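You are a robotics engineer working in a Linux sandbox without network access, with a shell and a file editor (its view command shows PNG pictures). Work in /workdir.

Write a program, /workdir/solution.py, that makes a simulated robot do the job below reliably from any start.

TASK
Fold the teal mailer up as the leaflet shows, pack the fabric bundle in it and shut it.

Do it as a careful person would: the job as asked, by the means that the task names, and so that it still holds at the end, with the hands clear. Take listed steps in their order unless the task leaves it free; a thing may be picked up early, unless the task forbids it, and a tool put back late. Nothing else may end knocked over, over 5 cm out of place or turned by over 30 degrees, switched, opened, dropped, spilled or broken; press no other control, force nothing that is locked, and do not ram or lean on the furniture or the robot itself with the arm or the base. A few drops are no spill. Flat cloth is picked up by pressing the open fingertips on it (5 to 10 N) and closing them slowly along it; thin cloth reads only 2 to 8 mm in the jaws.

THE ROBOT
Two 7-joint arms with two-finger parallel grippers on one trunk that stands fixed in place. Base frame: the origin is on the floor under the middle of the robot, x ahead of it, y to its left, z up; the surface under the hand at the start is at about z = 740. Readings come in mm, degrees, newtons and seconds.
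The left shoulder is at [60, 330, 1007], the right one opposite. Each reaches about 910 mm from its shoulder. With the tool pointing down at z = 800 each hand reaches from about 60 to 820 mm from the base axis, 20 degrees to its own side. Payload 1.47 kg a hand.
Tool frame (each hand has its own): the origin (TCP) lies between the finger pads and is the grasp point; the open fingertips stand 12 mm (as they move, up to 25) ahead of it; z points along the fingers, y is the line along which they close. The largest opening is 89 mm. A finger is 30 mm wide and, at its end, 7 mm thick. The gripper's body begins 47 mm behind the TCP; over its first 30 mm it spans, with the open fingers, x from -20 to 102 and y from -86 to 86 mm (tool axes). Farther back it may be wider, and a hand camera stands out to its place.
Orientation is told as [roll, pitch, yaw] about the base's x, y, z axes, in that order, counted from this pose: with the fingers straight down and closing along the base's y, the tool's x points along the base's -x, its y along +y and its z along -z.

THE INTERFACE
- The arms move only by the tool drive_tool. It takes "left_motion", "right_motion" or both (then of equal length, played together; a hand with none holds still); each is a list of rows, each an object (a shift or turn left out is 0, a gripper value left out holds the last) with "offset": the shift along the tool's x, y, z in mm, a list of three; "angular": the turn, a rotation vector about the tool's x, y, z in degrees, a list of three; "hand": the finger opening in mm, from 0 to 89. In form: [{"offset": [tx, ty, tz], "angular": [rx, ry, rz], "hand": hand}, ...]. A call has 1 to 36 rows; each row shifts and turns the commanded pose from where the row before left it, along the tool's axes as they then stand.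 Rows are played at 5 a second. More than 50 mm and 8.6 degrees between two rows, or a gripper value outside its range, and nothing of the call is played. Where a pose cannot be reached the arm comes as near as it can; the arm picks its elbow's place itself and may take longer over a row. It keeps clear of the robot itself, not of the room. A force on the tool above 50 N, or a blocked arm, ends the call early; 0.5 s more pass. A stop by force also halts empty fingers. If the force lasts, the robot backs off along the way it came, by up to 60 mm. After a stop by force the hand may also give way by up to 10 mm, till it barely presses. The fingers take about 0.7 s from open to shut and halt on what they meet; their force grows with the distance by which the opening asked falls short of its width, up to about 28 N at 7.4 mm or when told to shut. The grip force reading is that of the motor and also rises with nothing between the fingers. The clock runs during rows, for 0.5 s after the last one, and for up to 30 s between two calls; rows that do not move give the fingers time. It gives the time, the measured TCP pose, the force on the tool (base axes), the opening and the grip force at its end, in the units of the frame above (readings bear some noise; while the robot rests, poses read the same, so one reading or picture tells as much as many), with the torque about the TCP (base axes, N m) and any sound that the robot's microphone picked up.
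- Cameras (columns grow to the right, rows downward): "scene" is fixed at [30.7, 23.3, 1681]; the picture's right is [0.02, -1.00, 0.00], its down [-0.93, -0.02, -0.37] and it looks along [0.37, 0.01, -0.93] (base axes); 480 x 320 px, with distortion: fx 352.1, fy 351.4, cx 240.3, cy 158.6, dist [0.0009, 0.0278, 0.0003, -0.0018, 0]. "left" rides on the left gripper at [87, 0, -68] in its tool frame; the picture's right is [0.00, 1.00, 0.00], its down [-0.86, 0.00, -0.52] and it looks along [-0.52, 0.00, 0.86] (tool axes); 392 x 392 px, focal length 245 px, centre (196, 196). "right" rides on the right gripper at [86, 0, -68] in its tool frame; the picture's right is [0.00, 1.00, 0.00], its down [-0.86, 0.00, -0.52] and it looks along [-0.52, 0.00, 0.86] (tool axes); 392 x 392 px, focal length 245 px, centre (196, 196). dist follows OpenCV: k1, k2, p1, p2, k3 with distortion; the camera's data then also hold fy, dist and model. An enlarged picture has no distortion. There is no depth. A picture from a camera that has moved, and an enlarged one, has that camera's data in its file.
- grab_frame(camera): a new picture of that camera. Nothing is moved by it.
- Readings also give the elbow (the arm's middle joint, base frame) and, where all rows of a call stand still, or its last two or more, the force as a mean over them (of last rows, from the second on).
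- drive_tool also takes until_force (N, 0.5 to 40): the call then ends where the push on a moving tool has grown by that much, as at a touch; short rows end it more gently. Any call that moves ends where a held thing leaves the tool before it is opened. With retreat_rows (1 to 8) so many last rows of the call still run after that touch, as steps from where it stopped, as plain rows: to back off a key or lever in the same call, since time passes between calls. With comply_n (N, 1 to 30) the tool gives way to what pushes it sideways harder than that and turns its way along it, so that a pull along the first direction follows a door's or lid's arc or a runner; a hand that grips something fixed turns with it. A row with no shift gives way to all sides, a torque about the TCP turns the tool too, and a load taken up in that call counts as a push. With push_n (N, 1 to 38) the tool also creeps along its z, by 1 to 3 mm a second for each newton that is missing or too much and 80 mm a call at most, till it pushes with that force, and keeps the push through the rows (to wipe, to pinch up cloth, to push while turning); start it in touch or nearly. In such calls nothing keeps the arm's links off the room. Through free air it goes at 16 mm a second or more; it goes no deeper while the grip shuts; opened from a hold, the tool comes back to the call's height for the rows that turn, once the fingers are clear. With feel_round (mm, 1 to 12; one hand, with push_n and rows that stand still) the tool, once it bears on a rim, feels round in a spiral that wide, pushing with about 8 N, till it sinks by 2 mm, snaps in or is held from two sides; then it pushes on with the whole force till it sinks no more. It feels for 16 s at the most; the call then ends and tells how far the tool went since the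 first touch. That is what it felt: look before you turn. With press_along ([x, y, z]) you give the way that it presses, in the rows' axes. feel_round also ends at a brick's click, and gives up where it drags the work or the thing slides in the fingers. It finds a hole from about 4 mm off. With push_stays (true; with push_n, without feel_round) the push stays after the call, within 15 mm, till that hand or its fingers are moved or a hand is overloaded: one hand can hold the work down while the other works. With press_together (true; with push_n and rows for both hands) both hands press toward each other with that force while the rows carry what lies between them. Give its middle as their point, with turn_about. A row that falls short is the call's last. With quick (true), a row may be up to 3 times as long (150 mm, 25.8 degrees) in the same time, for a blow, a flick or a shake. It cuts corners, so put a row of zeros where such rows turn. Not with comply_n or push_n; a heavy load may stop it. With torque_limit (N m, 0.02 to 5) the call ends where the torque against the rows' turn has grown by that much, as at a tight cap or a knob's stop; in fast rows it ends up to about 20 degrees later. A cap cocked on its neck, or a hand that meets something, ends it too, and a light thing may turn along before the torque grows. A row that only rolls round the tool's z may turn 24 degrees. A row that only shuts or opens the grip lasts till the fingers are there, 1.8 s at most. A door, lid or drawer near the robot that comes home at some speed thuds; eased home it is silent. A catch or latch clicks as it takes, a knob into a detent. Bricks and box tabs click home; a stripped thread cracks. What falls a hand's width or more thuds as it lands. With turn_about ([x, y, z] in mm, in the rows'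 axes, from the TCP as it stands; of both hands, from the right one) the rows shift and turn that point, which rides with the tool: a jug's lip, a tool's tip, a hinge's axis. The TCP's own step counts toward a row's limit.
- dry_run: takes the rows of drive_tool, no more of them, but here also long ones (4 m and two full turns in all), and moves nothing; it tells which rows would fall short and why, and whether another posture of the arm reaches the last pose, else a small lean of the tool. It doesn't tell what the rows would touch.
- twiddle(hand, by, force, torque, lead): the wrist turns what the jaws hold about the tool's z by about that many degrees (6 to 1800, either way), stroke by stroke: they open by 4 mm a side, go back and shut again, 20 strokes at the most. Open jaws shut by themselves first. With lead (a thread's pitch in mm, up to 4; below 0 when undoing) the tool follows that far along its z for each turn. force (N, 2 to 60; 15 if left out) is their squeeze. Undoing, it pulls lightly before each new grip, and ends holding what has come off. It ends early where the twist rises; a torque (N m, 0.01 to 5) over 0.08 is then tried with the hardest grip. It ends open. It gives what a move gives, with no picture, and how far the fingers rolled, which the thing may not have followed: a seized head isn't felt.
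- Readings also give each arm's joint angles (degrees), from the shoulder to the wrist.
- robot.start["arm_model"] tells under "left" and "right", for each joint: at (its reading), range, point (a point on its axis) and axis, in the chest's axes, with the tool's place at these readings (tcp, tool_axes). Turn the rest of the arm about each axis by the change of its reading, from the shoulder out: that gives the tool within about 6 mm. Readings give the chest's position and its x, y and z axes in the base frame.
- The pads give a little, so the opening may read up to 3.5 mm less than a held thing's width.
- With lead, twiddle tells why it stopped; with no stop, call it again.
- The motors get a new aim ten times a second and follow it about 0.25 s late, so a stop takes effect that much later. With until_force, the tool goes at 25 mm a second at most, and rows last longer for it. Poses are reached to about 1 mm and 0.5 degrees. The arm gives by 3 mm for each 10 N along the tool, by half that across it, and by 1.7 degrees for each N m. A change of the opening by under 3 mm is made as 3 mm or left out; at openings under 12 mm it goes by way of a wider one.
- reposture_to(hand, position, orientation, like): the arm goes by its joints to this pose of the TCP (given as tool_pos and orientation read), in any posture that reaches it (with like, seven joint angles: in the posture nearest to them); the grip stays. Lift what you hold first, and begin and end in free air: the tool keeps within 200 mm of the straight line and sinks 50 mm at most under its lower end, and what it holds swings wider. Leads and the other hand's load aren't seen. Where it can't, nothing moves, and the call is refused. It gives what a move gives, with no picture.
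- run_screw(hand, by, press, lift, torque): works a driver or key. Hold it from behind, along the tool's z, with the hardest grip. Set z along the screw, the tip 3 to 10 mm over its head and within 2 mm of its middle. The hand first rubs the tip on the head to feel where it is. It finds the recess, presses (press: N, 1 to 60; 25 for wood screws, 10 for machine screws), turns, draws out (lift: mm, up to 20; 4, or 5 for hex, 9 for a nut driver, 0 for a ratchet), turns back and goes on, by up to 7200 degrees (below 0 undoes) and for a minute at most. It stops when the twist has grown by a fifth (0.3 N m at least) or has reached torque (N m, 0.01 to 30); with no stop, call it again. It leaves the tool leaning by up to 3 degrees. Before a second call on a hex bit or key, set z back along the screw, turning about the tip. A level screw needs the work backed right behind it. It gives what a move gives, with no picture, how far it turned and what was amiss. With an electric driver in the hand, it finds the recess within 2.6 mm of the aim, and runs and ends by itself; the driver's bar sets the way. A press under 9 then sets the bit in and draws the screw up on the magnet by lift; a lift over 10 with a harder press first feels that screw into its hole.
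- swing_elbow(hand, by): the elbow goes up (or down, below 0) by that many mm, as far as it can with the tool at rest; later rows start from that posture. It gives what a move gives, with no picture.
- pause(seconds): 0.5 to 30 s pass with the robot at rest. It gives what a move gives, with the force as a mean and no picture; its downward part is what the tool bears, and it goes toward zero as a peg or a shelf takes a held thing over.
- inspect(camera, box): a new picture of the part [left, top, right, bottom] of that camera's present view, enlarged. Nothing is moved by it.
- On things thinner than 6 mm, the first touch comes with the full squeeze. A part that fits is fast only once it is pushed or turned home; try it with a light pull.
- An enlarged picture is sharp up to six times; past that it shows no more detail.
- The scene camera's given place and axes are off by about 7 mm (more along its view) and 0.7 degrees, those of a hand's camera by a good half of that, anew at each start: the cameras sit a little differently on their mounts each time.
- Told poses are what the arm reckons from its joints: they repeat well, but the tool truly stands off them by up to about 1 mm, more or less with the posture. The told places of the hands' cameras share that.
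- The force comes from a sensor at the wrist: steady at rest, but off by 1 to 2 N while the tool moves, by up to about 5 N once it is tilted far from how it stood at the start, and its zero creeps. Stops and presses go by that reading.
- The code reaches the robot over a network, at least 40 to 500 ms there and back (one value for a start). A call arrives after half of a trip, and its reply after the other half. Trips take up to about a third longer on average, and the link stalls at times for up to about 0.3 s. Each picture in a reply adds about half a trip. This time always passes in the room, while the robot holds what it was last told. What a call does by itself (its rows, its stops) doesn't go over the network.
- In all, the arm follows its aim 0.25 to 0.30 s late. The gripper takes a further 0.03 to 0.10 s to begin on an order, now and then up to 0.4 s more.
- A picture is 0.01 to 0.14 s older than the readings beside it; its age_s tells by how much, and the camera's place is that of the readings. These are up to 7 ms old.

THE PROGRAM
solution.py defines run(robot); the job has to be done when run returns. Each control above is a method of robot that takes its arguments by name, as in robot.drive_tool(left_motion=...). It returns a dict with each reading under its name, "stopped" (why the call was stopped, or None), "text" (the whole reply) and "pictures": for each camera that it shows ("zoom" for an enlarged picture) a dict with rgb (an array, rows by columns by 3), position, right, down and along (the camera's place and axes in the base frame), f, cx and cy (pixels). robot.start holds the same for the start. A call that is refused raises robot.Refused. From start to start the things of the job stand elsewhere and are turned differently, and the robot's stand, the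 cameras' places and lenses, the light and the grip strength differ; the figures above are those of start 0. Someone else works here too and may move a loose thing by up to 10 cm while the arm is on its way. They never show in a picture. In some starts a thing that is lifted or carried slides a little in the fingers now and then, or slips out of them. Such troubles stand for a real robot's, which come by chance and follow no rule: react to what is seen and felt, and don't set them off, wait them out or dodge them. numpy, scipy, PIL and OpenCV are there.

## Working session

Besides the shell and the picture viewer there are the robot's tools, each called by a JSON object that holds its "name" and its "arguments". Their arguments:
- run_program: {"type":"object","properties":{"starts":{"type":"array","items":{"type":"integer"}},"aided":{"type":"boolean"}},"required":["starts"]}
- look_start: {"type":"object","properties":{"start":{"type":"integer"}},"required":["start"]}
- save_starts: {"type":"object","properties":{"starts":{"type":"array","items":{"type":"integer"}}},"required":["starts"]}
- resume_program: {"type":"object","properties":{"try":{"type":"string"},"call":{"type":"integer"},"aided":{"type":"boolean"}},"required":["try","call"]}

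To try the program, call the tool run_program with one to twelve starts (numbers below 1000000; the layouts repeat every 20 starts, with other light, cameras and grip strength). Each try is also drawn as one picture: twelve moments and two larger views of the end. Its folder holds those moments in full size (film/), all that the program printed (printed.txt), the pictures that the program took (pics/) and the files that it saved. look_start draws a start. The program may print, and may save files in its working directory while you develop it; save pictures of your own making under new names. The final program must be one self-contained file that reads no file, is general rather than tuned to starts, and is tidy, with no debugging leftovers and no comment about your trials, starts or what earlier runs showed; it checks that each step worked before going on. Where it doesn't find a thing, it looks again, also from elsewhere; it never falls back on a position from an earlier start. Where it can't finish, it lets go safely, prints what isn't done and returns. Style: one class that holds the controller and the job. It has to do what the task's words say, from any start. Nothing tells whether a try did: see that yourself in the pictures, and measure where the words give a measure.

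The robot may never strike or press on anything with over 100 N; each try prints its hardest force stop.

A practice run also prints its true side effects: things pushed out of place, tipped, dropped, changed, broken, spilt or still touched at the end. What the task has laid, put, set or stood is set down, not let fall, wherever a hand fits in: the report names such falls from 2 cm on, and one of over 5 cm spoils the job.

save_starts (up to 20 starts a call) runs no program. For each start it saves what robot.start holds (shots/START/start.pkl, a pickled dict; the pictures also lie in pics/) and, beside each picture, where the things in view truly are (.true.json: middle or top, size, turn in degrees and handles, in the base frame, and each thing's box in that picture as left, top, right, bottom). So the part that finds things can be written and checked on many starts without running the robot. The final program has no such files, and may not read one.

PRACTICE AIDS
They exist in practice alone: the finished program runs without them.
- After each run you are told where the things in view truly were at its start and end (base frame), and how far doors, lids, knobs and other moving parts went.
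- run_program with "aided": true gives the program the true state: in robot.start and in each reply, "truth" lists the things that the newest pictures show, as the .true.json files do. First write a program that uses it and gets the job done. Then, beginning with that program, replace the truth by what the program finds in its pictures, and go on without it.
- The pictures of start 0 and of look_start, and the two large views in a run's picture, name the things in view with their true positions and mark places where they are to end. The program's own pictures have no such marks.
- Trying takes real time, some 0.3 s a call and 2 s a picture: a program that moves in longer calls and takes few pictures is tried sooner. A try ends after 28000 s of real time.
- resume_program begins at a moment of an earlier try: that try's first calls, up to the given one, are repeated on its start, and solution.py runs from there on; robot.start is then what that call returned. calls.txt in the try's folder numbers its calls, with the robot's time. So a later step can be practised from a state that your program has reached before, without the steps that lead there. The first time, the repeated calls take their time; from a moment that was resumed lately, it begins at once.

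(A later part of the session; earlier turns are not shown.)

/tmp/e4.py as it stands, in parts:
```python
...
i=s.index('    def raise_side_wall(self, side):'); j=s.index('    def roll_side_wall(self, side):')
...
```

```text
truly, parts that move: teal mailer right lid wing turns from 90 (shut) to 0 (open) degrees: 0 at the start, 0 to 88.6 on the way, 88.6 at the end; teal mailer right back ear turns from 90 (shut) to 0 (open) degrees: 0 at the start, -67.7 to 121.4 on the way, 89.4 at the end; teal mailer right inner wall turns from 90 (shut) to 0 (open) degrees: 0 at the start, 0 to 102.1 on the way, 88.1 at the end; teal mailer right wall top turns from 90 (shut) to 0 (open) degrees: 0 at the start, -0.4 to 91.4 on the way, 91 at the end; teal mailer right outer wall turns from 90 (shut) to 0 (open) degrees: 0 at the start, -0.4 to 90.6 on the way, 89.4 at the end; teal mailer lid turns from 90 (shut) to 0 (open) degrees: -0 at the start, -18.8 to 91.2 on the way, 91.1 at the end; teal mailer tuck flap turns from 90 (shut) to 0 (open) degrees: -0 at the start, -0 to 113.9 on the way, 88.3 at the end; teal mailer back wall turns from 90 (shut) to 0 (open) degrees: -0 at the start, -0 to 160.6 on the way, 91.4 at the end
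The mailer is folded, packed and shut.

start 133: the program ran to its end; ended at 769 s after 323 calls; force stops 0; side effects: none; picture: runs/068_start133/film.png
truly, at the start (base frame, mm): teal mailer middle [366.0, 114.0, 741.0], turned -62.0 degrees; fabric bundle middle [477.0, -174.0, 755.0], turned -153.0 degrees; teal mailer inside top [370.0, 116.0, 743.0], turned -62.0 degrees; teal mailer right inner wall middle [450.0, -46.0, 741.0], turned to 0.0 degrees (shut 90.0, open 0.0); teal mailer right wall top middle [438.0, -23.0, 741.0], turned to 0.0 degrees (shut 90.0, open 0.0); teal mailer left lid wing middle [454.0, 282.0, 741.0], turned to 0.0 degrees (shut 90.0, open 0.0); teal mailer tuck flap middle [567.0, 218.0, 741.0], turned to -0.0 degrees (shut 90.0, open 0.0); teal mailer right outer wall middle [425.0, 1.0, 741.0], turned to 0.0 degrees (shut 90.0, open 0.0); teal mailer right front ear middle [356.0, -31.0, 741.0], turned to -0.0 degrees (shut 90.0, open 0.0); teal mailer lid middle [502.0, 185.0, 741.0], turned to -0.0 degrees (shut 90.0, open 0.0); teal mailer right back ear middle [491.0, 40.0, 741.0], turned to 0.0 degrees (shut 90.0, open 0.0); teal mailer left back ear middle [377.0, 258.0, 741.0], turned to 0.0 degrees (shut 90.0, open 0.0); teal mailer back wall middle [435.0, 150.0, 741.0], turned to -0.0 degrees (shut 90.0, open 0.0); teal mailer right lid wing middle [554.0, 89.0, 741.0], turned to 0.0 degrees (shut 90.0, open 0.0); teal mailer front wall middle [298.0, 78.0, 741.0], turned to 0.0 degrees (shut 90.0, open 0.0); leaflet middle [775.0, 95.0, 873.0], turned -79.0 degrees
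truly, at the end (base frame, mm): teal mailer inside top [371.0, 0.0, 743.0], turned -90.0 degrees; teal mailer left wall top middle [368.0, 100.0, 789.0], turned to 89.6 degrees (shut 90.0, open 0.0); teal mailer left lid wing middle [367.0, 92.0, 769.0], turned to 90.2 degrees (shut 90.0, open 0.0); teal mailer right wall top middle [367.0, -100.0, 789.0], turned to 88.0 degrees (shut 90.0, open 0.0); teal mailer left outer wall middle [368.0, 104.0, 765.0], turned to 89.4 degrees (shut 90.0, open 0.0); teal mailer left inner wall middle [368.0, 96.0, 766.0], turned to 89.6 degrees (shut 90.0, open 0.0); teal mailer lid middle [368.0, 0.0, 786.0], turned to 91.2 degrees (shut 90.0, open 0.0); teal mailer right lid wing middle [366.0, -92.0, 769.0], turned to 88.6 degrees (shut 90.0, open 0.0); teal mailer right outer wall middle [367.0, -104.0, 765.0], turned to 89.4 degrees (shut 90.0, open 0.0); teal mailer right inner wall middle [367.0, -96.0, 766.0], turned to 91.1 degrees (shut 90.0, open 0.0); teal mailer back wall middle [421.0, 0.0, 765.0], turned to 91.3 degrees (shut 90.0, open 0.0); teal mailer front wall middle [313.0, 0.0, 765.0], turned to 89.2 degrees (shut 90.0, open 0.0); teal mailer tuck flap middle [316.0, 0.0, 764.0], turned to 88.2 degrees (shut 90.0, open 0.0); leaflet middle [775.0, 95.0, 873.0], turned -79.0 degrees
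truly, parts that move: teal mailer right inner wall turns from 90 (shut) to 0 (open) degrees: 0 at the start, 0 to 109.5 on the way, 91.1 at the end; teal mailer right wall top turns from 90 (shut) to 0 (open) degrees: 0 at the start, -0.4 to 89 on the way, 88 at the end; teal mailer left lid wing turns from 90 (shut) to 0 (open) degrees: 0 at the start, 0 to 90.3 on the way, 90.2 at the end; teal mailer tuck flap turns from 90 (shut) to 0 (open) degrees: -0 at the start, -0.1 to 114.3 on the way, 88.2 at the end; teal mailer right outer wall turns from 90 (shut) to 0 (open) degrees: 0 at the start, -0.4 to 90.6 on the way, 89.4 at the end; teal mailer right front ear turns from 90 (shut) to 0 (open) degrees: -0 at the start, -70.3 to 151.9 on the way, 89.4 at the end; teal mailer lid turns from 90 (shut) to 0 (open) degrees: -0 at the start, -17.3 to 91.3 on the way, 91.2 at the end; teal mailer right back ear turns from 90 (shut) to 0 (open) degrees: 0 at the start, -58.5 to 117.6 on the way, 89.4 at the end
The mailer is folded, packed and shut.
```

View /workdir/runs/068_start137/film.png

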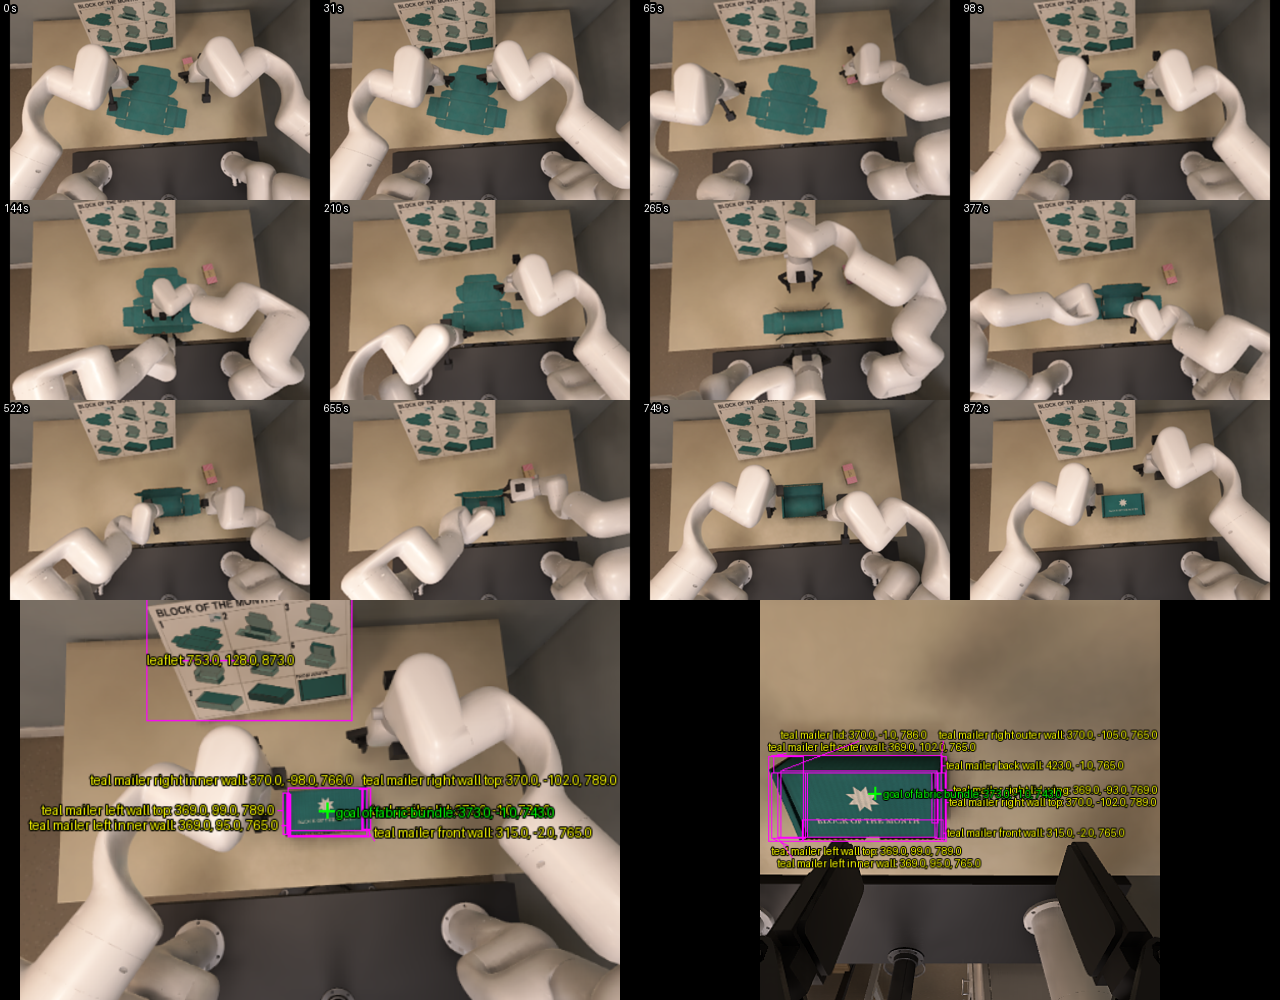

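```bash
cd /workdir; ls runs/068_start137 | head; for d in runs/068_*; do echo $d $(wc -l < $d/printed.txt); done; head -5 runs/068_start137/calls.txt | cut -c1-200; grep -il 'stop' runs/068_*/calls.txt | head -12
```

```text
calls.txt
film
film.png
pics
printed.txt
solution.py
runs/068_start121 1
runs/068_start123 1
runs/068_start124 1
runs/068_start125 1
runs/068_start126 1
runs/068_start129 1
runs/068_start133 1
runs/068_start134 1
runs/068_start135 1
runs/068_start137 1
runs/068_start138 1
runs/068_start139 1
1 1.9 s reposture_to
2 4.2 s reposture_to
3 4.5 s grab_frame
4 5.1 s grab_frame
5 5.6 s grab_frame
```

```bash
cd /workdir; cat > dev/endm.py <<'E'
import sys,glob,cv2,numpy as np,os
rows=[]
for d in sorted(glob.glob('/workdir/runs/'+sys.argv[1])):
    P=sorted(glob.glob(d+'/pics/*_left.png')+glob.glob(d+'/pics/*_right.png'))
    L=[p for p in P if p.endswith('_left.png')]
    ims=[cv2.imread(p) for p in (L[-4],L[-1],P[-1])]
    ims=[cv2.resize(i[70:330,20:372],(212,156)) for i in ims]
    im=np.hstack(ims); cv2.putText(im,d[-3:],(3,14),0,0.5,(0,255,255),1); rows.append(im)
if len(rows)%2: rows.append(rows[0]*0)
cv2.imwrite('/workdir/a.png',np.vstack([np.hstack(rows[i:i+2]) for i in range(0,len(rows),2)]))
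E
python3 dev/endm.py '068_*'; ls runs/068_start137/pics | tail -4
```

```text
381_left.json
381_left.png
382_right.json
382_right.png
```

View /workdir/a.png

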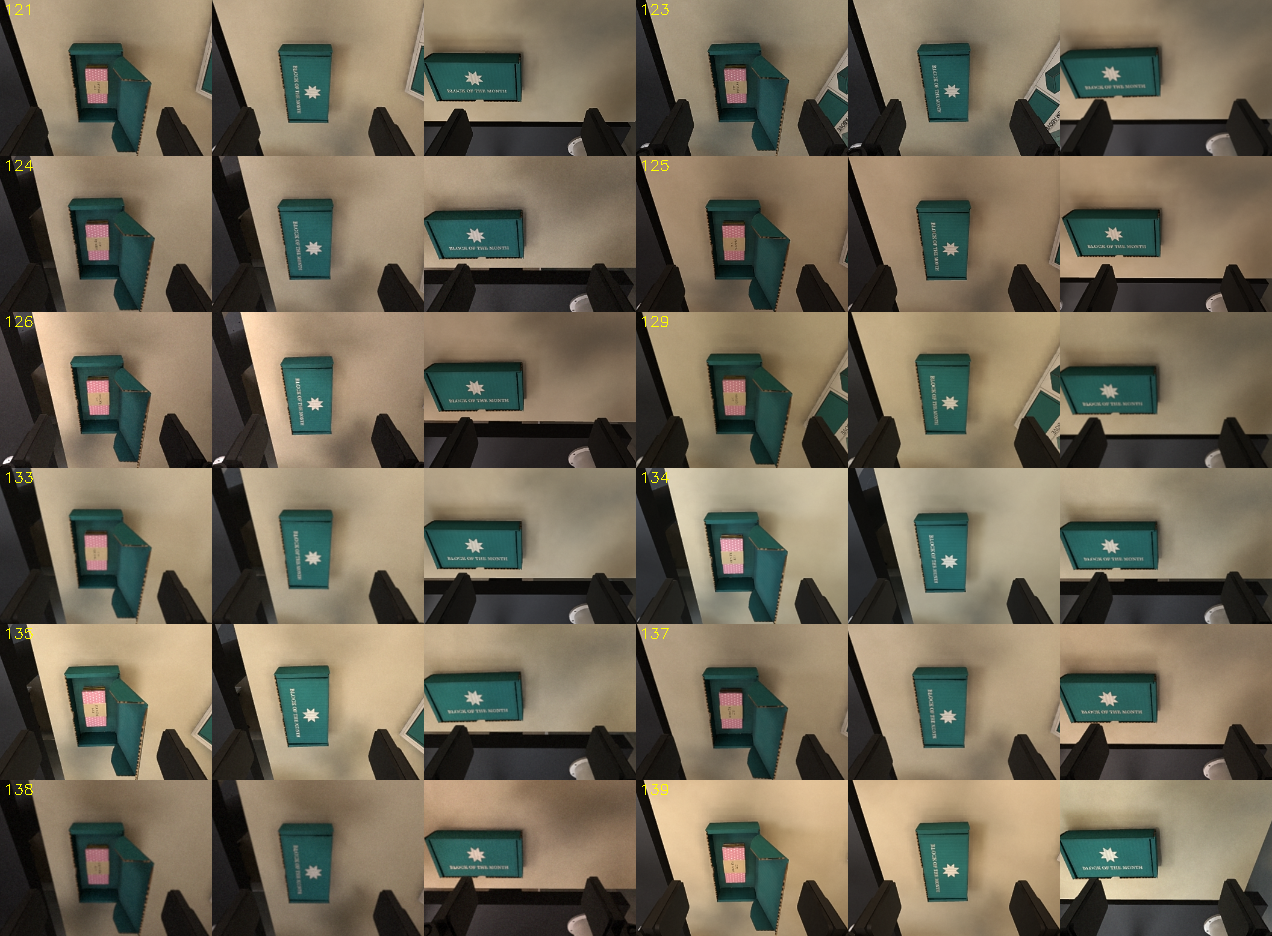

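```bash
cd /workdir; cmp solution.py dev/final_068.py && echo same
```

```text
same
```

{"name": "run_program", "arguments": {"starts": [140,142,147,148,150,151,152,156,146,157]}}

```text
start 140: the program ran to its end; ended at 792 s after 335 calls; force stops 0; side effects: none; picture: runs/069_start140/film.png
truly, at the start (base frame, mm): teal mailer middle [299.0, 100.0, 741.0], turned -92.0 degrees; fabric bundle middle [391.0, -175.0, 755.0], turned -163.0 degrees; teal mailer inside top [303.0, 99.0, 743.0], turned -92.0 degrees; teal mailer right lid wing middle [449.0, -15.0, 741.0], turned to 0.0 degrees (shut 90.0, open 0.0); teal mailer right back ear middle [370.0, -26.0, 741.0], turned to 0.0 degrees (shut 90.0, open 0.0); teal mailer right inner wall middle [291.0, -80.0, 741.0], turned to 0.0 degrees (shut 90.0, open 0.0); teal mailer right wall top middle [293.0, -54.0, 741.0], turned to 0.0 degrees (shut 90.0, open 0.0); teal mailer right outer wall middle [294.0, -27.0, 741.0], turned to 0.0 degrees (shut 90.0, open 0.0); teal mailer left back ear middle [380.0, 220.0, 741.0], turned to 0.0 degrees (shut 90.0, open 0.0); teal mailer left wall top middle [305.0, 253.0, 741.0], turned to 0.0 degrees (shut 90.0, open 0.0); teal mailer left lid wing middle [458.0, 202.0, 741.0], turned to 0.0 degrees (shut 90.0, open 0.0); teal mailer left inner wall middle [306.0, 280.0, 741.0], turned to 0.0 degrees (shut 90.0, open 0.0); teal mailer left outer wall middle [304.0, 227.0, 741.0], turned to 0.0 degrees (shut 90.0, open 0.0); teal mailer lid middle [452.0, 94.0, 741.0], turned to -0.0 degrees (shut 90.0, open 0.0); teal mailer tuck flap middle [524.0, 91.0, 741.0], turned to -0.0 degrees (shut 90.0, open 0.0); teal mailer back wall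 middle [376.0, 97.0, 741.0], turned to -0.0 degrees (shut 90.0, open 0.0)
truly, at the end (base frame, mm): teal mailer inside top [379.0, 0.0, 743.0], turned -90.0 degrees; teal mailer left wall top middle [374.0, 101.0, 789.0], turned to 88.3 degrees (shut 90.0, open 0.0); teal mailer left lid wing middle [374.0, 93.0, 769.0], turned to 89.3 degrees (shut 90.0, open 0.0); teal mailer right wall top middle [375.0, -100.0, 789.0], turned to 88.1 degrees (shut 90.0, open 0.0); teal mailer left outer wall middle [374.0, 104.0, 765.0], turned to 89.4 degrees (shut 90.0, open 0.0); teal mailer left inner wall middle [374.0, 97.0, 766.0], turned to 90.8 degrees (shut 90.0, open 0.0); teal mailer lid middle [375.0, 0.0, 786.0], turned to 91.2 degrees (shut 90.0, open 0.0); teal mailer right lid wing middle [375.0, -92.0, 769.0], turned to 89.6 degrees (shut 90.0, open 0.0); teal mailer right outer wall middle [375.0, -103.0, 765.0], turned to 89.4 degrees (shut 90.0, open 0.0); teal mailer right inner wall middle [375.0, -96.0, 766.0], turned to 91.0 degrees (shut 90.0, open 0.0); teal mailer back wall middle [428.0, 1.0, 765.0], turned to 91.3 degrees (shut 90.0, open 0.0); teal mailer front wall middle [320.0, 0.0, 765.0], turned to 89.2 degrees (shut 90.0, open 0.0); teal mailer tuck flap middle [323.0, 0.0, 764.0], turned to 88.2 degrees (shut 90.0, open 0.0); leaflet middle [744.0, 90.0, 873.0], turned -95.0 degrees
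truly, parts that move: teal mailer right lid wing turns from 90 (shut) to 0 (open) degrees: 0 at the start, 0 to 89.7 on the way, 89.6 at the end; teal mailer right back ear turns from 90 (shut) to 0 (open) degrees: 0 at the start, -52.3 to 118.8 on the way, 89.4 at the end; teal mailer right inner wall turns from 90 (shut) to 0 (open) degrees: 0 at the start, 0 to 109.9 on the way, 91 at the end; teal mailer right wall top turns from 90 (shut) to 0 (open) degrees: 0 at the start, -0.4 to 89.4 on the way, 88.1 at the end; teal mailer right outer wall turns from 90 (shut) to 0 (open) degrees: 0 at the start, -0.4 to 90.6 on the way, 89.4 at the end; teal mailer left back ear turns from 90 (shut) to 0 (open) degrees: 0 at the start, -52.3 to 119.6 on the way, 89.4 at the end; teal mailer left wall top turns from 90 (shut) to 0 (open) degrees: 0 at the start, 0 to 90 on the way, 88.3 at the end; teal mailer left lid wing turns from 90 (shut) to 0 (open) degrees: 0 at the start, 0 to 89.4 on the way, 89.3 at the end
Trouble while trying to pack the bundle: stopped in row 17 (right hand): the held thing left the tool; the commanded pose is now the measured one
The mailer is folded, packed and shut.

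start 142: the program ran to its end; ended at 862 s after 332 calls; force stops 1, the hardest at 50 N; side effects: none; picture: runs/069_start142/film.png
truly, at the start (base frame, mm): teal mailer middle [419.0, 33.0, 741.0], turned 11.0 degrees; fabric bundle middle [565.0, -135.0, 755.0], turned -44.0 degrees; teal mailer inside top [418.0, 37.0, 743.0], turned 11.0 degrees; teal mailer back wall middle [404.0, 109.0, 741.0], turned to -0.0 degrees (shut 90.0, open 0.0); teal mailer lid middle [389.0, 184.0, 741.0], turned to -0.0 degrees (shut 90.0, open 0.0); teal mailer left front ear middle [313.0, -66.0, 741.0], turned to -0.0 degrees (shut 90.0, open 0.0); teal mailer left back ear middle [283.0, 84.0, 741.0], turned to 0.0 degrees (shut 90.0, open 0.0); teal mailer front wall middle [434.0, -42.0, 741.0], turned to 0.0 degrees (shut 90.0, open 0.0); teal mailer left lid wing middle [282.0, 164.0, 741.0], turned to 0.0 degrees (shut 90.0, open 0.0); teal mailer tuck flap middle [375.0, 255.0, 741.0], turned to -0.0 degrees (shut 90.0, open 0.0); teal mailer left outer wall middle [294.0, 8.0, 741.0], turned to -0.0 degrees (shut 90.0, open 0.0); teal mailer right lid wing middle [495.0, 207.0, 741.0], turned to 0.0 degrees (shut 90.0, open 0.0); teal mailer right back ear middle [525.0, 132.0, 741.0], turned to 0.0 degrees (shut 90.0, open 0.0); teal mailer left wall top middle [268.0, 3.0, 741.0], turned to -0.0 degrees (shut 90.0, open 0.0); teal mailer left inner wall middle [242.0, -2.0, 741.0], turned to -0.0 degrees (shut 90.0, open 0.0); teal mailer right outer wall middle [543.0, 58.0, 741.0], turned to 0.0 degrees (shut 90.0, open 0.0)
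truly, at the end (base frame, mm): teal mailer inside top [372.0, -2.0, 743.0], turned -89.0 degrees; teal mailer left wall top middle [367.0, 98.0, 789.0], turned to 87.1 degrees (shut 90.0, open 0.0); teal mailer left lid wing middle [366.0, 90.0, 769.0], turned to 88.6 degrees (shut 90.0, open 0.0); teal mailer right wall top middle [370.0, -103.0, 789.0], turned to 89.1 degrees (shut 90.0, open 0.0); teal mailer left outer wall middle [367.0, 101.0, 765.0], turned to 89.4 degrees (shut 90.0, open 0.0); teal mailer left inner wall middle [367.0, 94.0, 766.0], turned to 92.0 degrees (shut 90.0, open 0.0); teal mailer lid middle [369.0, -3.0, 786.0], turned to 91.1 degrees (shut 90.0, open 0.0); teal mailer right lid wing middle [370.0, -95.0, 769.0], turned to 88.6 degrees (shut 90.0, open 0.0); teal mailer right outer wall middle [370.0, -106.0, 765.0], turned to 89.4 degrees (shut 90.0, open 0.0); teal mailer right inner wall middle [370.0, -99.0, 766.0], turned to 90.0 degrees (shut 90.0, open 0.0); teal mailer back wall middle [422.0, -2.0, 765.0], turned to 91.4 degrees (shut 90.0, open 0.0); teal mailer front wall middle [314.0, -4.0, 765.0], turned to 89.1 degrees (shut 90.0, open 0.0); teal mailer tuck flap middle [317.0, -4.0, 764.0], turned to 88.4 degrees (shut 90.0, open 0.0); leaflet middle [815.0, 88.0, 873.0], turned -91.0 degrees
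truly, parts that move: teal mailer back wall turns from 90 (shut) to 0 (open) degrees: -0 at the start, -0 to 159.1 on the way, 91.4 at the end; teal mailer lid turns from 90 (shut) to 0 (open) degrees: -0 at the start, -17.7 to 91.1 on the way, 91.1 at the end; teal mailer left front ear turns from 90 (shut) to 0 (open) degrees: -0 at the start, -71.9 to 154.2 on the way, 89.4 at the end; teal mailer left back ear turns from 90 (shut) to 0 (open) degrees: 0 at the start, -62.9 to 121.9 on the way, 89.4 at the end; teal mailer front wall turns from 90 (shut) to 0 (open) degrees: 0 at the start, -0.1 to 158.9 on the way, 89.1 at the end; teal mailer left lid wing turns from 90 (shut) to 0 (open) degrees: 0 at the start, 0 to 88.6 on the way, 88.6 at the end; teal mailer tuck flap turns from 90 (shut) to 0 (open) degrees: -0 at the start, -1.2 to 112.8 on the way, 88.4 at the end; teal mailer left outer wall turns from 90 (shut) to 0 (open) degrees: -0 at the start, -0 to 90.6 on the way, 89.4 at the end
The mailer is folded, packed and shut.

start 147: the program ran to its end; ended at 762 s after 319 calls; force stops 0; side effects: none; picture: runs/069_start147/film.png
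truly, at the start (base frame, mm): teal mailer middle [320.0, 79.0, 741.0], turned -83.0 degrees; fabric bundle middle [471.0, -246.0, 755.0], turned -4.0 degrees; teal mailer inside top [324.0, 80.0, 743.0], turned -83.0 degrees; teal mailer left lid wing middle [461.0, 206.0, 741.0], turned to 0.0 degrees (shut 90.0, open 0.0); teal mailer lid middle [472.0, 98.0, 741.0], turned to -0.0 degrees (shut 90.0, open 0.0); teal mailer left back ear middle [381.0, 211.0, 741.0], turned to 0.0 degrees (shut 90.0, open 0.0); teal mailer back wall middle [397.0, 89.0, 741.0], turned to -0.0 degrees (shut 90.0, open 0.0); teal mailer tuck flap middle [544.0, 107.0, 741.0], turned to -0.0 degrees (shut 90.0, open 0.0); teal mailer left outer wall middle [304.0, 205.0, 741.0], turned to 0.0 degrees (shut 90.0, open 0.0); teal mailer left wall top middle [301.0, 232.0, 741.0], turned to 0.0 degrees (shut 90.0, open 0.0); teal mailer left inner wall middle [298.0, 258.0, 741.0], turned to 0.0 degrees (shut 90.0, open 0.0); teal mailer right lid wing middle [488.0, -9.0, 741.0], turned to 0.0 degrees (shut 90.0, open 0.0); teal mailer right back ear middle [411.0, -33.0, 741.0], turned to 0.0 degrees (shut 90.0, open 0.0); teal mailer left front ear middle [229.0, 192.0, 741.0], turned to -0.0 degrees (shut 90.0, open 0.0); teal mailer front wall middle [244.0, 70.0, 741.0], turned to -0.0 degrees (shut 90.0, open 0.0); teal mailer right inner wall middle [343.0, -99.0, 741.0], turned to 0.0 degrees (shut 90.0, open 0.0)
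truly, at the end (base frame, mm): teal mailer inside top [375.0, -3.0, 743.0], turned -89.0 degrees; teal mailer left wall top middle [370.0, 98.0, 789.0], turned to 86.9 degrees (shut 90.0, open 0.0); teal mailer left lid wing middle [369.0, 90.0, 769.0], turned to 88.6 degrees (shut 90.0, open 0.0); teal mailer right wall top middle [373.0, -103.0, 789.0], turned to 89.6 degrees (shut 90.0, open 0.0); teal mailer left outer wall middle [370.0, 101.0, 765.0], turned to 89.4 degrees (shut 90.0, open 0.0); teal mailer left inner wall middle [370.0, 94.0, 766.0], turned to 92.2 degrees (shut 90.0, open 0.0); teal mailer lid middle [372.0, -3.0, 786.0], turned to 91.2 degrees (shut 90.0, open 0.0); teal mailer right lid wing middle [372.0, -95.0, 769.0], turned to 88.6 degrees (shut 90.0, open 0.0); teal mailer right outer wall middle [373.0, -106.0, 765.0], turned to 89.4 degrees (shut 90.0, open 0.0); teal mailer right inner wall middle [372.0, -99.0, 766.0], turned to 89.5 degrees (shut 90.0, open 0.0); teal mailer back wall middle [425.0, -2.0, 765.0], turned to 91.3 degrees (shut 90.0, open 0.0); teal mailer front wall middle [317.0, -3.0, 765.0], turned to 89.2 degrees (shut 90.0, open 0.0); teal mailer tuck flap middle [320.0, -4.0, 764.0], turned to 88.2 degrees (shut 90.0, open 0.0); leaflet middle [734.0, 186.0, 873.0], turned -72.0 degrees
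truly, parts that move: teal mailer left lid wing turns from 90 (shut) to 0 (open) degrees: 0 at the start, 0 to 88.6 on the way, 88.6 at the end; teal mailer lid turns from 90 (shut) to 0 (open) degrees: -0 at the start, -17.5 to 91.3 on the way, 91.2 at the end; teal mailer left back ear turns from 90 (shut) to 0 (open) degrees: 0 at the start, -73.3 to 120.5 on the way, 89.4 at the end; teal mailer back wall turns from 90 (shut) to 0 (open) degrees: -0 at the start, -0 to 161.7 on the way, 91.3 at the end; teal mailer tuck flap turns from 90 (shut) to 0 (open) degrees: -0 at the start, -1 to 113 on the way, 88.2 at the end; teal mailer left outer wall turns from 90 (shut) to 0 (open) degrees: 0 at the start, 0 to 90.6 on the way, 89.4 at the end; teal mailer left wall top turns from 90 (shut) to 0 (open) degrees: 0 at the start, 0 to 90.7 on the way, 86.9 at the end; teal mailer left inner wall turns from 90 (shut) to 0 (open) degrees: 0 at the start, 0 to 109.7 on the way, 92.2 at the end
The mailer is folded, packed and shut.

start 148: the program ran to its end; ended at 804 s after 340 calls; force stops 0; side effects: none; picture: runs/069_start148/film.png
truly, at the start (base frame, mm): teal mailer middle [331.0, 24.0, 741.0], turned -66.0 degrees; fabric bundle middle [541.0, -98.0, 755.0], turned 131.0 degrees; teal mailer inside top [335.0, 25.0, 743.0], turned -66.0 degrees; teal mailer right inner wall middle [405.0, -141.0, 741.0], turned to 0.0 degrees (shut 90.0, open 0.0); teal mailer right wall top middle [394.0, -117.0, 741.0], turned to 0.0 degrees (shut 90.0, open 0.0); teal mailer right outer wall middle [383.0, -92.0, 741.0], turned to 0.0 degrees (shut 90.0, open 0.0); teal mailer right back ear middle [451.0, -57.0, 741.0], turned to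 0.0 degrees (shut 90.0, open 0.0); teal mailer right front ear middle [312.0, -120.0, 741.0], turned to -0.0 degrees (shut 90.0, open 0.0); teal mailer right lid wing middle [517.0, -12.0, 741.0], turned to 0.0 degrees (shut 90.0, open 0.0); teal mailer left lid wing middle [428.0, 186.0, 741.0], turned to 0.0 degrees (shut 90.0, open 0.0); teal mailer left back ear middle [350.0, 167.0, 741.0], turned to 0.0 degrees (shut 90.0, open 0.0); teal mailer lid middle [471.0, 87.0, 741.0], turned to -0.0 degrees (shut 90.0, open 0.0); teal mailer back wall middle [402.0, 56.0, 741.0], turned to -0.0 degrees (shut 90.0, open 0.0); teal mailer tuck flap middle [537.0, 116.0, 741.0], turned to -0.0 degrees (shut 90.0, open 0.0); teal mailer left outer wall middle [279.0, 140.0, 741.0], turned to 0.0 degrees (shut 90.0, open 0.0); teal mailer front wall middle [260.0, -8.0, 741.0], turned to 0.0 degrees (shut 90.0, open 0.0)
truly, at the end (base frame, mm): teal mailer left wall top middle [368.0, 99.0, 789.0], turned to 88.3 degrees (shut 90.0, open 0.0); teal mailer left lid wing middle [368.0, 91.0, 769.0], turned to 88.6 degrees (shut 90.0, open 0.0); teal mailer right wall top middle [369.0, -102.0, 789.0], turned to 89.0 degrees (shut 90.0, open 0.0); teal mailer left outer wall middle [368.0, 102.0, 765.0], turned to 89.4 degrees (shut 90.0, open 0.0); teal mailer left inner wall middle [368.0, 95.0, 766.0], turned to 90.8 degrees (shut 90.0, open 0.0); teal mailer lid middle [369.0, -1.0, 786.0], turned to 90.9 degrees (shut 90.0, open 0.0); teal mailer right lid wing middle [368.0, -94.0, 769.0], turned to 88.7 degrees (shut 90.0, open 0.0); teal mailer right outer wall middle [369.0, -105.0, 765.0], turned to 89.4 degrees (shut 90.0, open 0.0); teal mailer right inner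 wall middle [369.0, -98.0, 766.0], turned to 90.2 degrees (shut 90.0, open 0.0); teal mailer back wall middle [422.0, -1.0, 765.0], turned to 91.6 degrees (shut 90.0, open 0.0); teal mailer front wall middle [314.0, -2.0, 765.0], turned to 88.9 degrees (shut 90.0, open 0.0); leaflet middle [717.0, 206.0, 873.0], turned -95.0 degrees
truly, parts that move: teal mailer right inner wall turns from 90 (shut) to 0 (open) degrees: 0 at the start, 0 to 109.5 on the way, 90.2 at the end; teal mailer right wall top turns from 90 (shut) to 0 (open) degrees: 0 at the start, -0.4 to 90.2 on the way, 89 at the end; teal mailer right outer wall turns from 90 (shut) to 0 (open) degrees: 0 at the start, -0.6 to 90.6 on the way, 89.4 at the end; teal mailer right back ear turns from 90 (shut) to 0 (open) degrees: 0 at the start, -62.2 to 118.4 on the way, 89.5 at the end; teal mailer right front ear turns from 90 (shut) to 0 (open) degrees: -0 at the start, -69 to 150.5 on the way, 89.4 at the end; teal mailer right lid wing turns from 90 (shut) to 0 (open) degrees: 0 at the start, 0 to 88.8 on the way, 88.7 at the end; teal mailer left lid wing turns from 90 (shut) to 0 (open) degrees: 0 at the start, 0 to 88.6 on the way, 88.6 at the end; teal mailer left back ear turns from 90 (shut) to 0 (open) degrees: 0 at the start, -62.2 to 117.4 on the way, 89.4 at the end
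The mailer is folded, packed and shut.

start 150: the program ran to its end; ended at 833 s after 324 calls; force stops 0; side effects: none; picture: runs/069_start150/film.png
truly, at the start (base frame, mm): teal mailer middle [294.0, 185.0, 741.0], turned -101.0 degrees; fabric bundle middle [368.0, -117.0, 755.0], turned 174.0 degrees; teal mailer inside top [297.0, 184.0, 743.0], turned -101.0 degrees; teal mailer left inner wall middle [329.0, 362.0, 741.0], turned to 0.0 degrees (shut 90.0, open 0.0); teal mailer left wall top middle [324.0, 336.0, 741.0], turned to 0.0 degrees (shut 90.0, open 0.0); teal mailer right lid wing middle [424.0, 48.0, 741.0], turned to 0.0 degrees (shut 90.0, open 0.0); teal mailer left back ear middle [393.0, 291.0, 741.0], turned to 0.0 degrees (shut 90.0, open 0.0); teal mailer right back ear middle [344.0, 49.0, 741.0], turned to 0.0 degrees (shut 90.0, open 0.0); teal mailer left outer wall middle [319.0, 309.0, 741.0], turned to 0.0 degrees (shut 90.0, open 0.0); teal mailer left lid wing middle [467.0, 261.0, 741.0], turned to 0.0 degrees (shut 90.0, open 0.0); teal mailer right inner wall middle [258.0, 8.0, 741.0], turned to 0.0 degrees (shut 90.0, open 0.0); teal mailer right wall top middle [263.0, 34.0, 741.0], turned to 0.0 degrees (shut 90.0, open 0.0); teal mailer right outer wall middle [268.0, 60.0, 741.0], turned to 0.0 degrees (shut 90.0, open 0.0); teal mailer left front ear middle [243.0, 321.0, 741.0], turned to -0.0 degrees (shut 90.0, open 0.0); teal mailer lid middle [444.0, 155.0, 741.0], turned to -0.0 degrees (shut 90.0, open 0.0); teal mailer back wall middle [370.0, 170.0, 741.0], turned to -0.0 degrees (shut 90.0, open 0.0)
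truly, at the end (base frame, mm): teal mailer middle [365.0, -3.0, 741.0], turned -90.0 degrees; teal mailer inside top [369.0, -3.0, 743.0], turned -90.0 degrees; teal mailer left wall top middle [365.0, 98.0, 788.0], turned to 90.6 degrees (shut 90.0, open 0.0); teal mailer left lid wing middle [365.0, 90.0, 769.0], turned to 88.6 degrees (shut 90.0, open 0.0); teal mailer right wall top middle [365.0, -103.0, 788.0], turned to 91.4 degrees (shut 90.0, open 0.0); teal mailer left outer wall middle [365.0, 101.0, 765.0], turned to 89.4 degrees (shut 90.0, open 0.0); teal mailer left inner wall middle [365.0, 94.0, 765.0], turned to 88.5 degrees (shut 90.0, open 0.0); teal mailer lid middle [365.0, -3.0, 786.0], turned to 91.1 degrees (shut 90.0, open 0.0); teal mailer right lid wing middle [364.0, -94.0, 769.0], turned to 93.4 degrees (shut 90.0, open 0.0); teal mailer right outer wall middle [365.0, -106.0, 765.0], turned to 89.4 degrees (shut 90.0, open 0.0); teal mailer right inner wall middle [365.0, -99.0, 765.0], turned to 87.7 degrees (shut 90.0, open 0.0); teal mailer back wall middle [418.0, -3.0, 765.0], turned to 91.4 degrees (shut 90.0, open 0.0); teal mailer front wall middle [311.0, -3.0, 765.0], turned to 89.1 degrees (shut 90.0, open 0.0); teal mailer tuck flap middle [314.0, -3.0, 764.0], turned to 88.3 degrees (shut 90.0, open 0.0); leaflet middle [710.0, 122.0, 873.0], turned -85.0 degrees
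truly, parts that move: teal mailer left inner wall turns from 90 (shut) to 0 (open) degrees: 0 at the start, 0 to 110.2 on the way, 88.5 at the end; teal mailer left wall top turns from 90 (shut) to 0 (open) degrees: 0 at the start, 0 to 92.6 on the way, 90.6 at the end; teal mailer right lid wing turns from 90 (shut) to 0 (open) degrees: 0 at the start, 0 to 168.3 on the way, 93.4 at the end; teal mailer left back ear turns from 90 (shut) to 0 (open) degrees: 0 at the start, -70.9 to 121.7 on the way, 89.4 at the end; teal mailer right back ear turns from 90 (shut) to 0 (open) degrees: 0 at the start, -70.9 to 119.9 on the way, 89.5 at the end; teal mailer left outer wall turns from 90 (shut) to 0 (open) degrees: 0 at the start, 0 to 90.6 on the way, 89.4 at the end; teal mailer left lid wing turns from 90 (shut) to 0 (open) degrees: 0 at the start, 0 to 88.6 on the way, 88.6 at the end; teal mailer right inner wall turns from 90 (shut) to 0 (open) degrees: 0 at the start, 0 to 108.5 on the way, 87.7 at the end
The mailer is folded, packed and shut.

start 151: the program ran to its end; ended at 797 s after 312 calls; force stops 0; side effects: none; picture: runs/069_start151/film.png
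truly, at the start (base frame, mm): teal mailer middle [336.0, 137.0, 741.0], turned -104.0 degrees; fabric bundle middle [509.0, -288.0, 755.0], turned -32.0 degrees; teal mailer inside top [340.0, 136.0, 743.0], turned -104.0 degrees; teal mailer left back ear middle [440.0, 238.0, 741.0], turned to 0.0 degrees (shut 90.0, open 0.0); teal mailer left lid wing middle [513.0, 204.0, 741.0], turned to 0.0 degrees (shut 90.0, open 0.0); teal mailer left wall top middle [373.0, 286.0, 741.0], turned to 0.0 degrees (shut 90.0, open 0.0); teal mailer left inner wall middle [380.0, 311.0, 741.0], turned to 0.0 degrees (shut 90.0, open 0.0); teal mailer left outer wall middle [367.0, 260.0, 741.0], turned to 0.0 degrees (shut 90.0, open 0.0); teal mailer back wall middle [411.0, 118.0, 741.0], turned to -0.0 degrees (shut 90.0, open 0.0); teal mailer left front ear middle [292.0, 275.0, 741.0], turned to -0.0 degrees (shut 90.0, open 0.0); teal mailer lid middle [485.0, 99.0, 741.0], turned to -0.0 degrees (shut 90.0, open 0.0); leaflet middle [713.0, 170.0, 873.0], turned -81.0 degrees; teal mailer tuck flap middle [555.0, 82.0, 741.0], turned to -0.0 degrees (shut 90.0, open 0.0); teal mailer right lid wing middle [460.0, -6.0, 741.0], turned to 0.0 degrees (shut 90.0, open 0.0); teal mailer front wall middle [261.0, 155.0, 741.0], turned to 0.0 degrees (shut 90.0, open 0.0); teal mailer right back ear middle [380.0, -1.0, 741.0], turned to 0.0 degrees (shut 90.0, open 0.0)
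truly, at the end (base frame, mm): teal mailer inside top [379.0, 1.0, 743.0], turned -91.0 degrees; teal mailer left wall top middle [376.0, 101.0, 789.0], turned to 87.6 degrees (shut 90.0, open 0.0); teal mailer left lid wing middle [375.0, 93.0, 769.0], turned to 89.5 degrees (shut 90.0, open 0.0); teal mailer right wall top middle [374.0, -99.0, 789.0], turned to 86.7 degrees (shut 90.0, open 0.0); teal mailer left outer wall middle [376.0, 104.0, 765.0], turned to 89.4 degrees (shut 90.0, open 0.0); teal mailer left inner wall middle [376.0, 97.0, 766.0], turned to 91.5 degrees (shut 90.0, open 0.0); teal mailer lid middle [375.0, 1.0, 786.0], turned to 91.1 degrees (shut 90.0, open 0.0); teal mailer right lid wing middle [373.0, -91.0, 769.0], turned to 89.3 degrees (shut 90.0, open 0.0); teal mailer right outer wall middle [374.0, -103.0, 765.0], turned to 89.4 degrees (shut 90.0, open 0.0); teal mailer right inner wall middle [374.0, -96.0, 766.0], turned to 92.4 degrees (shut 90.0, open 0.0); teal mailer back wall middle [428.0, 0.0, 765.0], turned to 91.4 degrees (shut 90.0, open 0.0); teal mailer front wall middle [320.0, 1.0, 765.0], turned to 89.1 degrees (shut 90.0, open 0.0); teal mailer tuck flap middle [323.0, 1.0, 764.0], turned to 88.4 degrees (shut 90.0, open 0.0); leaflet middle [713.0, 170.0, 873.0], turned -81.0 degrees
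truly, parts that move: teal mailer left back ear turns from 90 (shut) to 0 (open) degrees: 0 at the start, -57.5 to 120.7 on the way, 89.4 at the end; teal mailer left lid wing turns from 90 (shut) to 0 (open) degrees: 0 at the start, 0 to 89.5 on the way, 89.5 at the end; teal mailer left wall top turns from 90 (shut) to 0 (open) degrees: 0 at the start, 0 to 89 on the way, 87.6 at the end; teal mailer left inner wall turns from 90 (shut) to 0 (open) degrees: 0 at the start, 0 to 109.3 on the way, 91.5 at the end; teal mailer left outer wall turns from 90 (shut) to 0 (open) degrees: 0 at the start, 0 to 90.6 on the way, 89.4 at the end; teal mailer back wall turns from 90 (shut) to 0 (open) degrees: -0 at the start, -0 to 157.6 on the way, 91.4 at the end; teal mailer left front ear turns from 90 (shut) to 0 (open) degrees: -0 at the start, -70.4 to 149 on the way, 89.4 at the end; teal mailer lid turns from 90 (shut) to 0 (open) degrees: -0 at the start, -17.8 to 91.1 on the way, 91.1 at the end
The mailer is folded, packed and shut.

start 152: the program ran to its end; ended at 870 s after 321 calls; force stops 2, the hardest at 50 N; side effects: none; picture: runs/069_start152/film.png
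truly, at the start (base frame, mm): teal mailer middle [353.0, 68.0, 741.0], turned -62.0 degrees; fabric bundle middle [438.0, -305.0, 755.0], turned -49.0 degrees; teal mailer inside top [356.0, 70.0, 743.0], turned -62.0 degrees; teal mailer tuck flap middle [553.0, 173.0, 741.0], turned to -0.0 degrees (shut 90.0, open 0.0); teal mailer left lid wing middle [439.0, 236.0, 741.0], turned to 0.0 degrees (shut 90.0, open 0.0); teal mailer lid middle [488.0, 139.0, 741.0], turned to -0.0 degrees (shut 90.0, open 0.0); leaflet middle [770.0, 72.0, 873.0], turned -79.0 degrees; teal mailer back wall middle [421.0, 104.0, 741.0], turned to -0.0 degrees (shut 90.0, open 0.0); teal mailer left back ear middle [363.0, 212.0, 741.0], turned to 0.0 degrees (shut 90.0, open 0.0); teal mailer right lid wing middle [540.0, 44.0, 741.0], turned to 0.0 degrees (shut 90.0, open 0.0); teal mailer right inner wall middle [436.0, -92.0, 741.0], turned to 0.0 degrees (shut 90.0, open 0.0); teal mailer right front ear middle [342.0, -77.0, 741.0], turned to -0.0 degrees (shut 90.0, open 0.0); teal mailer right wall top middle [424.0, -68.0, 741.0], turned to 0.0 degrees (shut 90.0, open 0.0); teal mailer right outer wall middle [412.0, -45.0, 741.0], turned to 0.0 degrees (shut 90.0, open 0.0); teal mailer right back ear middle [477.0, -6.0, 741.0], turned to 0.0 degrees (shut 90.0, open 0.0); teal mailer left outer wall middle [294.0, 180.0, 741.0], turned to 0.0 degrees (shut 90.0, open 0.0)
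truly, at the end (base frame, mm): teal mailer inside top [375.0, 2.0, 743.0], turned -91.0 degrees; teal mailer left wall top middle [373.0, 102.0, 789.0], turned to 90.1 degrees (shut 90.0, open 0.0); teal mailer left lid wing middle [373.0, 94.0, 769.0], turned to 88.6 degrees (shut 90.0, open 0.0); teal mailer right wall top middle [369.0, -98.0, 789.0], turned to 87.7 degrees (shut 90.0, open 0.0); teal mailer left outer wall middle [373.0, 105.0, 765.0], turned to 89.4 degrees (shut 90.0, open 0.0); teal mailer left inner wall middle [373.0, 98.0, 765.0], turned to 89.1 degrees (shut 90.0, open 0.0); teal mailer lid middle [372.0, 2.0, 786.0], turned to 91.2 degrees (shut 90.0, open 0.0); teal mailer right lid wing middle [369.0, -90.0, 769.0], turned to 88.6 degrees (shut 90.0, open 0.0); teal mailer right outer wall middle [369.0, -102.0, 765.0], turned to 89.4 degrees (shut 90.0, open 0.0); teal mailer right inner wall middle [369.0, -94.0, 766.0], turned to 91.4 degrees (shut 90.0, open 0.0); teal mailer back wall middle [425.0, 1.0, 765.0], turned to 91.4 degrees (shut 90.0, open 0.0); teal mailer front wall middle [317.0, 3.0, 765.0], turned to 89.1 degrees (shut 90.0, open 0.0); teal mailer tuck flap middle [320.0, 3.0, 764.0], turned to 88.3 degrees (shut 90.0, open 0.0); leaflet middle [770.0, 72.0, 873.0], turned -79.0 degrees
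truly, parts that move: teal mailer tuck flap turns from 90 (shut) to 0 (open) degrees: -0 at the start, -0.9 to 114 on the way, 88.3 at the end; teal mailer left lid wing turns from 90 (shut) to 0 (open) degrees: 0 at the start, 0 to 88.6 on the way, 88.6 at the end; teal mailer lid turns from 90 (shut) to 0 (open) degrees: -0 at the start, -18.4 to 91.2 on the way, 91.2 at the end; teal mailer back wall turns from 90 (shut) to 0 (open) degrees: -0 at the start, -0 to 160.9 on the way, 91.4 at the end; teal mailer left back ear turns from 90 (shut) to 0 (open) degrees: 0 at the start, -70.3 to 118.3 on the way, 89.4 at the end; teal mailer right lid wing turns from 90 (shut) to 0 (open) degrees: 0 at the start, 0 to 88.6 on the way, 88.6 at the end; teal mailer right inner wall turns from 90 (shut) to 0 (open) degrees: 0 at the start, 0 to 109.4 on the way, 91.4 at the end; teal mailer right front ear turns from 90 (shut) to 0 (open) degrees: -0 at the start, -70.5 to 152.3 on the way, 89.4 at the end
The mailer is folded, packed and shut.

start 156: the program ran to its end; ended at 766 s after 317 calls; force stops 0; side effects: none; picture: runs/069_start156/film.png
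truly, at the start (base frame, mm): teal mailer middle [328.0, 89.0, 741.0], turned -100.0 degrees; fabric bundle middle [381.0, -181.0, 755.0], turned 26.0 degrees; teal mailer inside top [331.0, 88.0, 743.0], turned -100.0 degrees; teal mailer left back ear middle [425.0, 196.0, 741.0], turned to 0.0 degrees (shut 90.0, open 0.0); teal mailer left lid wing middle [500.0, 168.0, 741.0], turned to 0.0 degrees (shut 90.0, open 0.0); teal mailer left outer wall middle [351.0, 214.0, 741.0], turned to 0.0 degrees (shut 90.0, open 0.0); teal mailer left wall top middle [356.0, 240.0, 741.0], turned to 0.0 degrees (shut 90.0, open 0.0); teal mailer back wall middle [404.0, 75.0, 741.0], turned to -0.0 degrees (shut 90.0, open 0.0); teal mailer left inner wall middle [360.0, 266.0, 741.0], turned to 0.0 degrees (shut 90.0, open 0.0); teal mailer right lid wing middle [460.0, -46.0, 741.0], turned to 0.0 degrees (shut 90.0, open 0.0); teal mailer lid middle [478.0, 61.0, 741.0], turned to -0.0 degrees (shut 90.0, open 0.0); teal mailer right back ear middle [380.0, -46.0, 741.0], turned to 0.0 degrees (shut 90.0, open 0.0); teal mailer left front ear middle [275.0, 224.0, 741.0], turned to -0.0 degrees (shut 90.0, open 0.0); teal mailer tuck flap middle [550.0, 48.0, 741.0], turned to -0.0 degrees (shut 90.0, open 0.0); teal mailer right inner wall middle [295.0, -88.0, 741.0], turned to 0.0 degrees (shut 90.0, open 0.0); teal mailer right wall top middle [300.0, -62.0, 741.0], turned to 0.0 degrees (shut 90.0, open 0.0)
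truly, at the end (base frame, mm): teal mailer inside top [375.0, -1.0, 743.0], turned -90.0 degrees; teal mailer left wall top middle [371.0, 99.0, 789.0], turned to 89.9 degrees (shut 90.0, open 0.0); teal mailer left lid wing middle [370.0, 92.0, 769.0], turned to 88.6 degrees (shut 90.0, open 0.0); teal mailer right wall top middle [372.0, -101.0, 789.0], turned to 87.7 degrees (shut 90.0, open 0.0); teal mailer left outer wall middle [371.0, 103.0, 765.0], turned to 89.4 degrees (shut 90.0, open 0.0); teal mailer left inner wall middle [371.0, 96.0, 765.0], turned to 89.3 degrees (shut 90.0, open 0.0); teal mailer lid middle [372.0, -1.0, 786.0], turned to 91.1 degrees (shut 90.0, open 0.0); teal mailer right lid wing middle [372.0, -93.0, 769.0], turned to 88.6 degrees (shut 90.0, open 0.0); teal mailer right outer wall middle [372.0, -104.0, 765.0], turned to 89.4 degrees (shut 90.0, open 0.0); teal mailer right inner wall middle [372.0, -97.0, 766.0], turned to 91.4 degrees (shut 90.0, open 0.0); teal mailer back wall middle [425.0, 0.0, 765.0], turned to 91.5 degrees (shut 90.0, open 0.0); teal mailer front wall middle [317.0, -1.0, 765.0], turned to 89.0 degrees (shut 90.0, open 0.0); teal mailer tuck flap middle [320.0, -1.0, 764.0], turned to 88.4 degrees (shut 90.0, open 0.0); leaflet middle [720.0, 136.0, 873.0], turned -75.0 degrees
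truly, parts that move: teal mailer left back ear turns from 90 (shut) to 0 (open) degrees: 0 at the start, -57.5 to 122.9 on the way, 89.4 at the end; teal mailer left lid wing turns from 90 (shut) to 0 (open) degrees: 0 at the start, 0 to 88.6 on the way, 88.6 at the end; teal mailer left outer wall turns from 90 (shut) to 0 (open) degrees: 0 at the start, 0 to 90.6 on the way, 89.4 at the end; teal mailer left wall top turns from 90 (shut) to 0 (open) degrees: 0 at the start, 0 to 91.5 on the way, 89.9 at the end; teal mailer back wall turns from 90 (shut) to 0 (open) degrees: -0 at the start, -0 to 157.7 on the way, 91.5 at the end; teal mailer left inner wall turns from 90 (shut) to 0 (open) degrees: 0 at the start, 0 to 109.9 on the way, 89.3 at the end; teal mailer right lid wing turns from 90 (shut) to 0 (open) degrees: 0 at the start, 0 to 88.6 on the way, 88.6 at the end; teal mailer lid turns from 90 (shut) to 0 (open) degrees: -0 at the start, -18.9 to 91.1 on the way, 91.1 at the end
The mailer is folded, packed and shut.

start 146: the program ran to its end; ended at 815 s after 314 calls; force stops 0; side effects: none; picture: runs/069_start146/film.png
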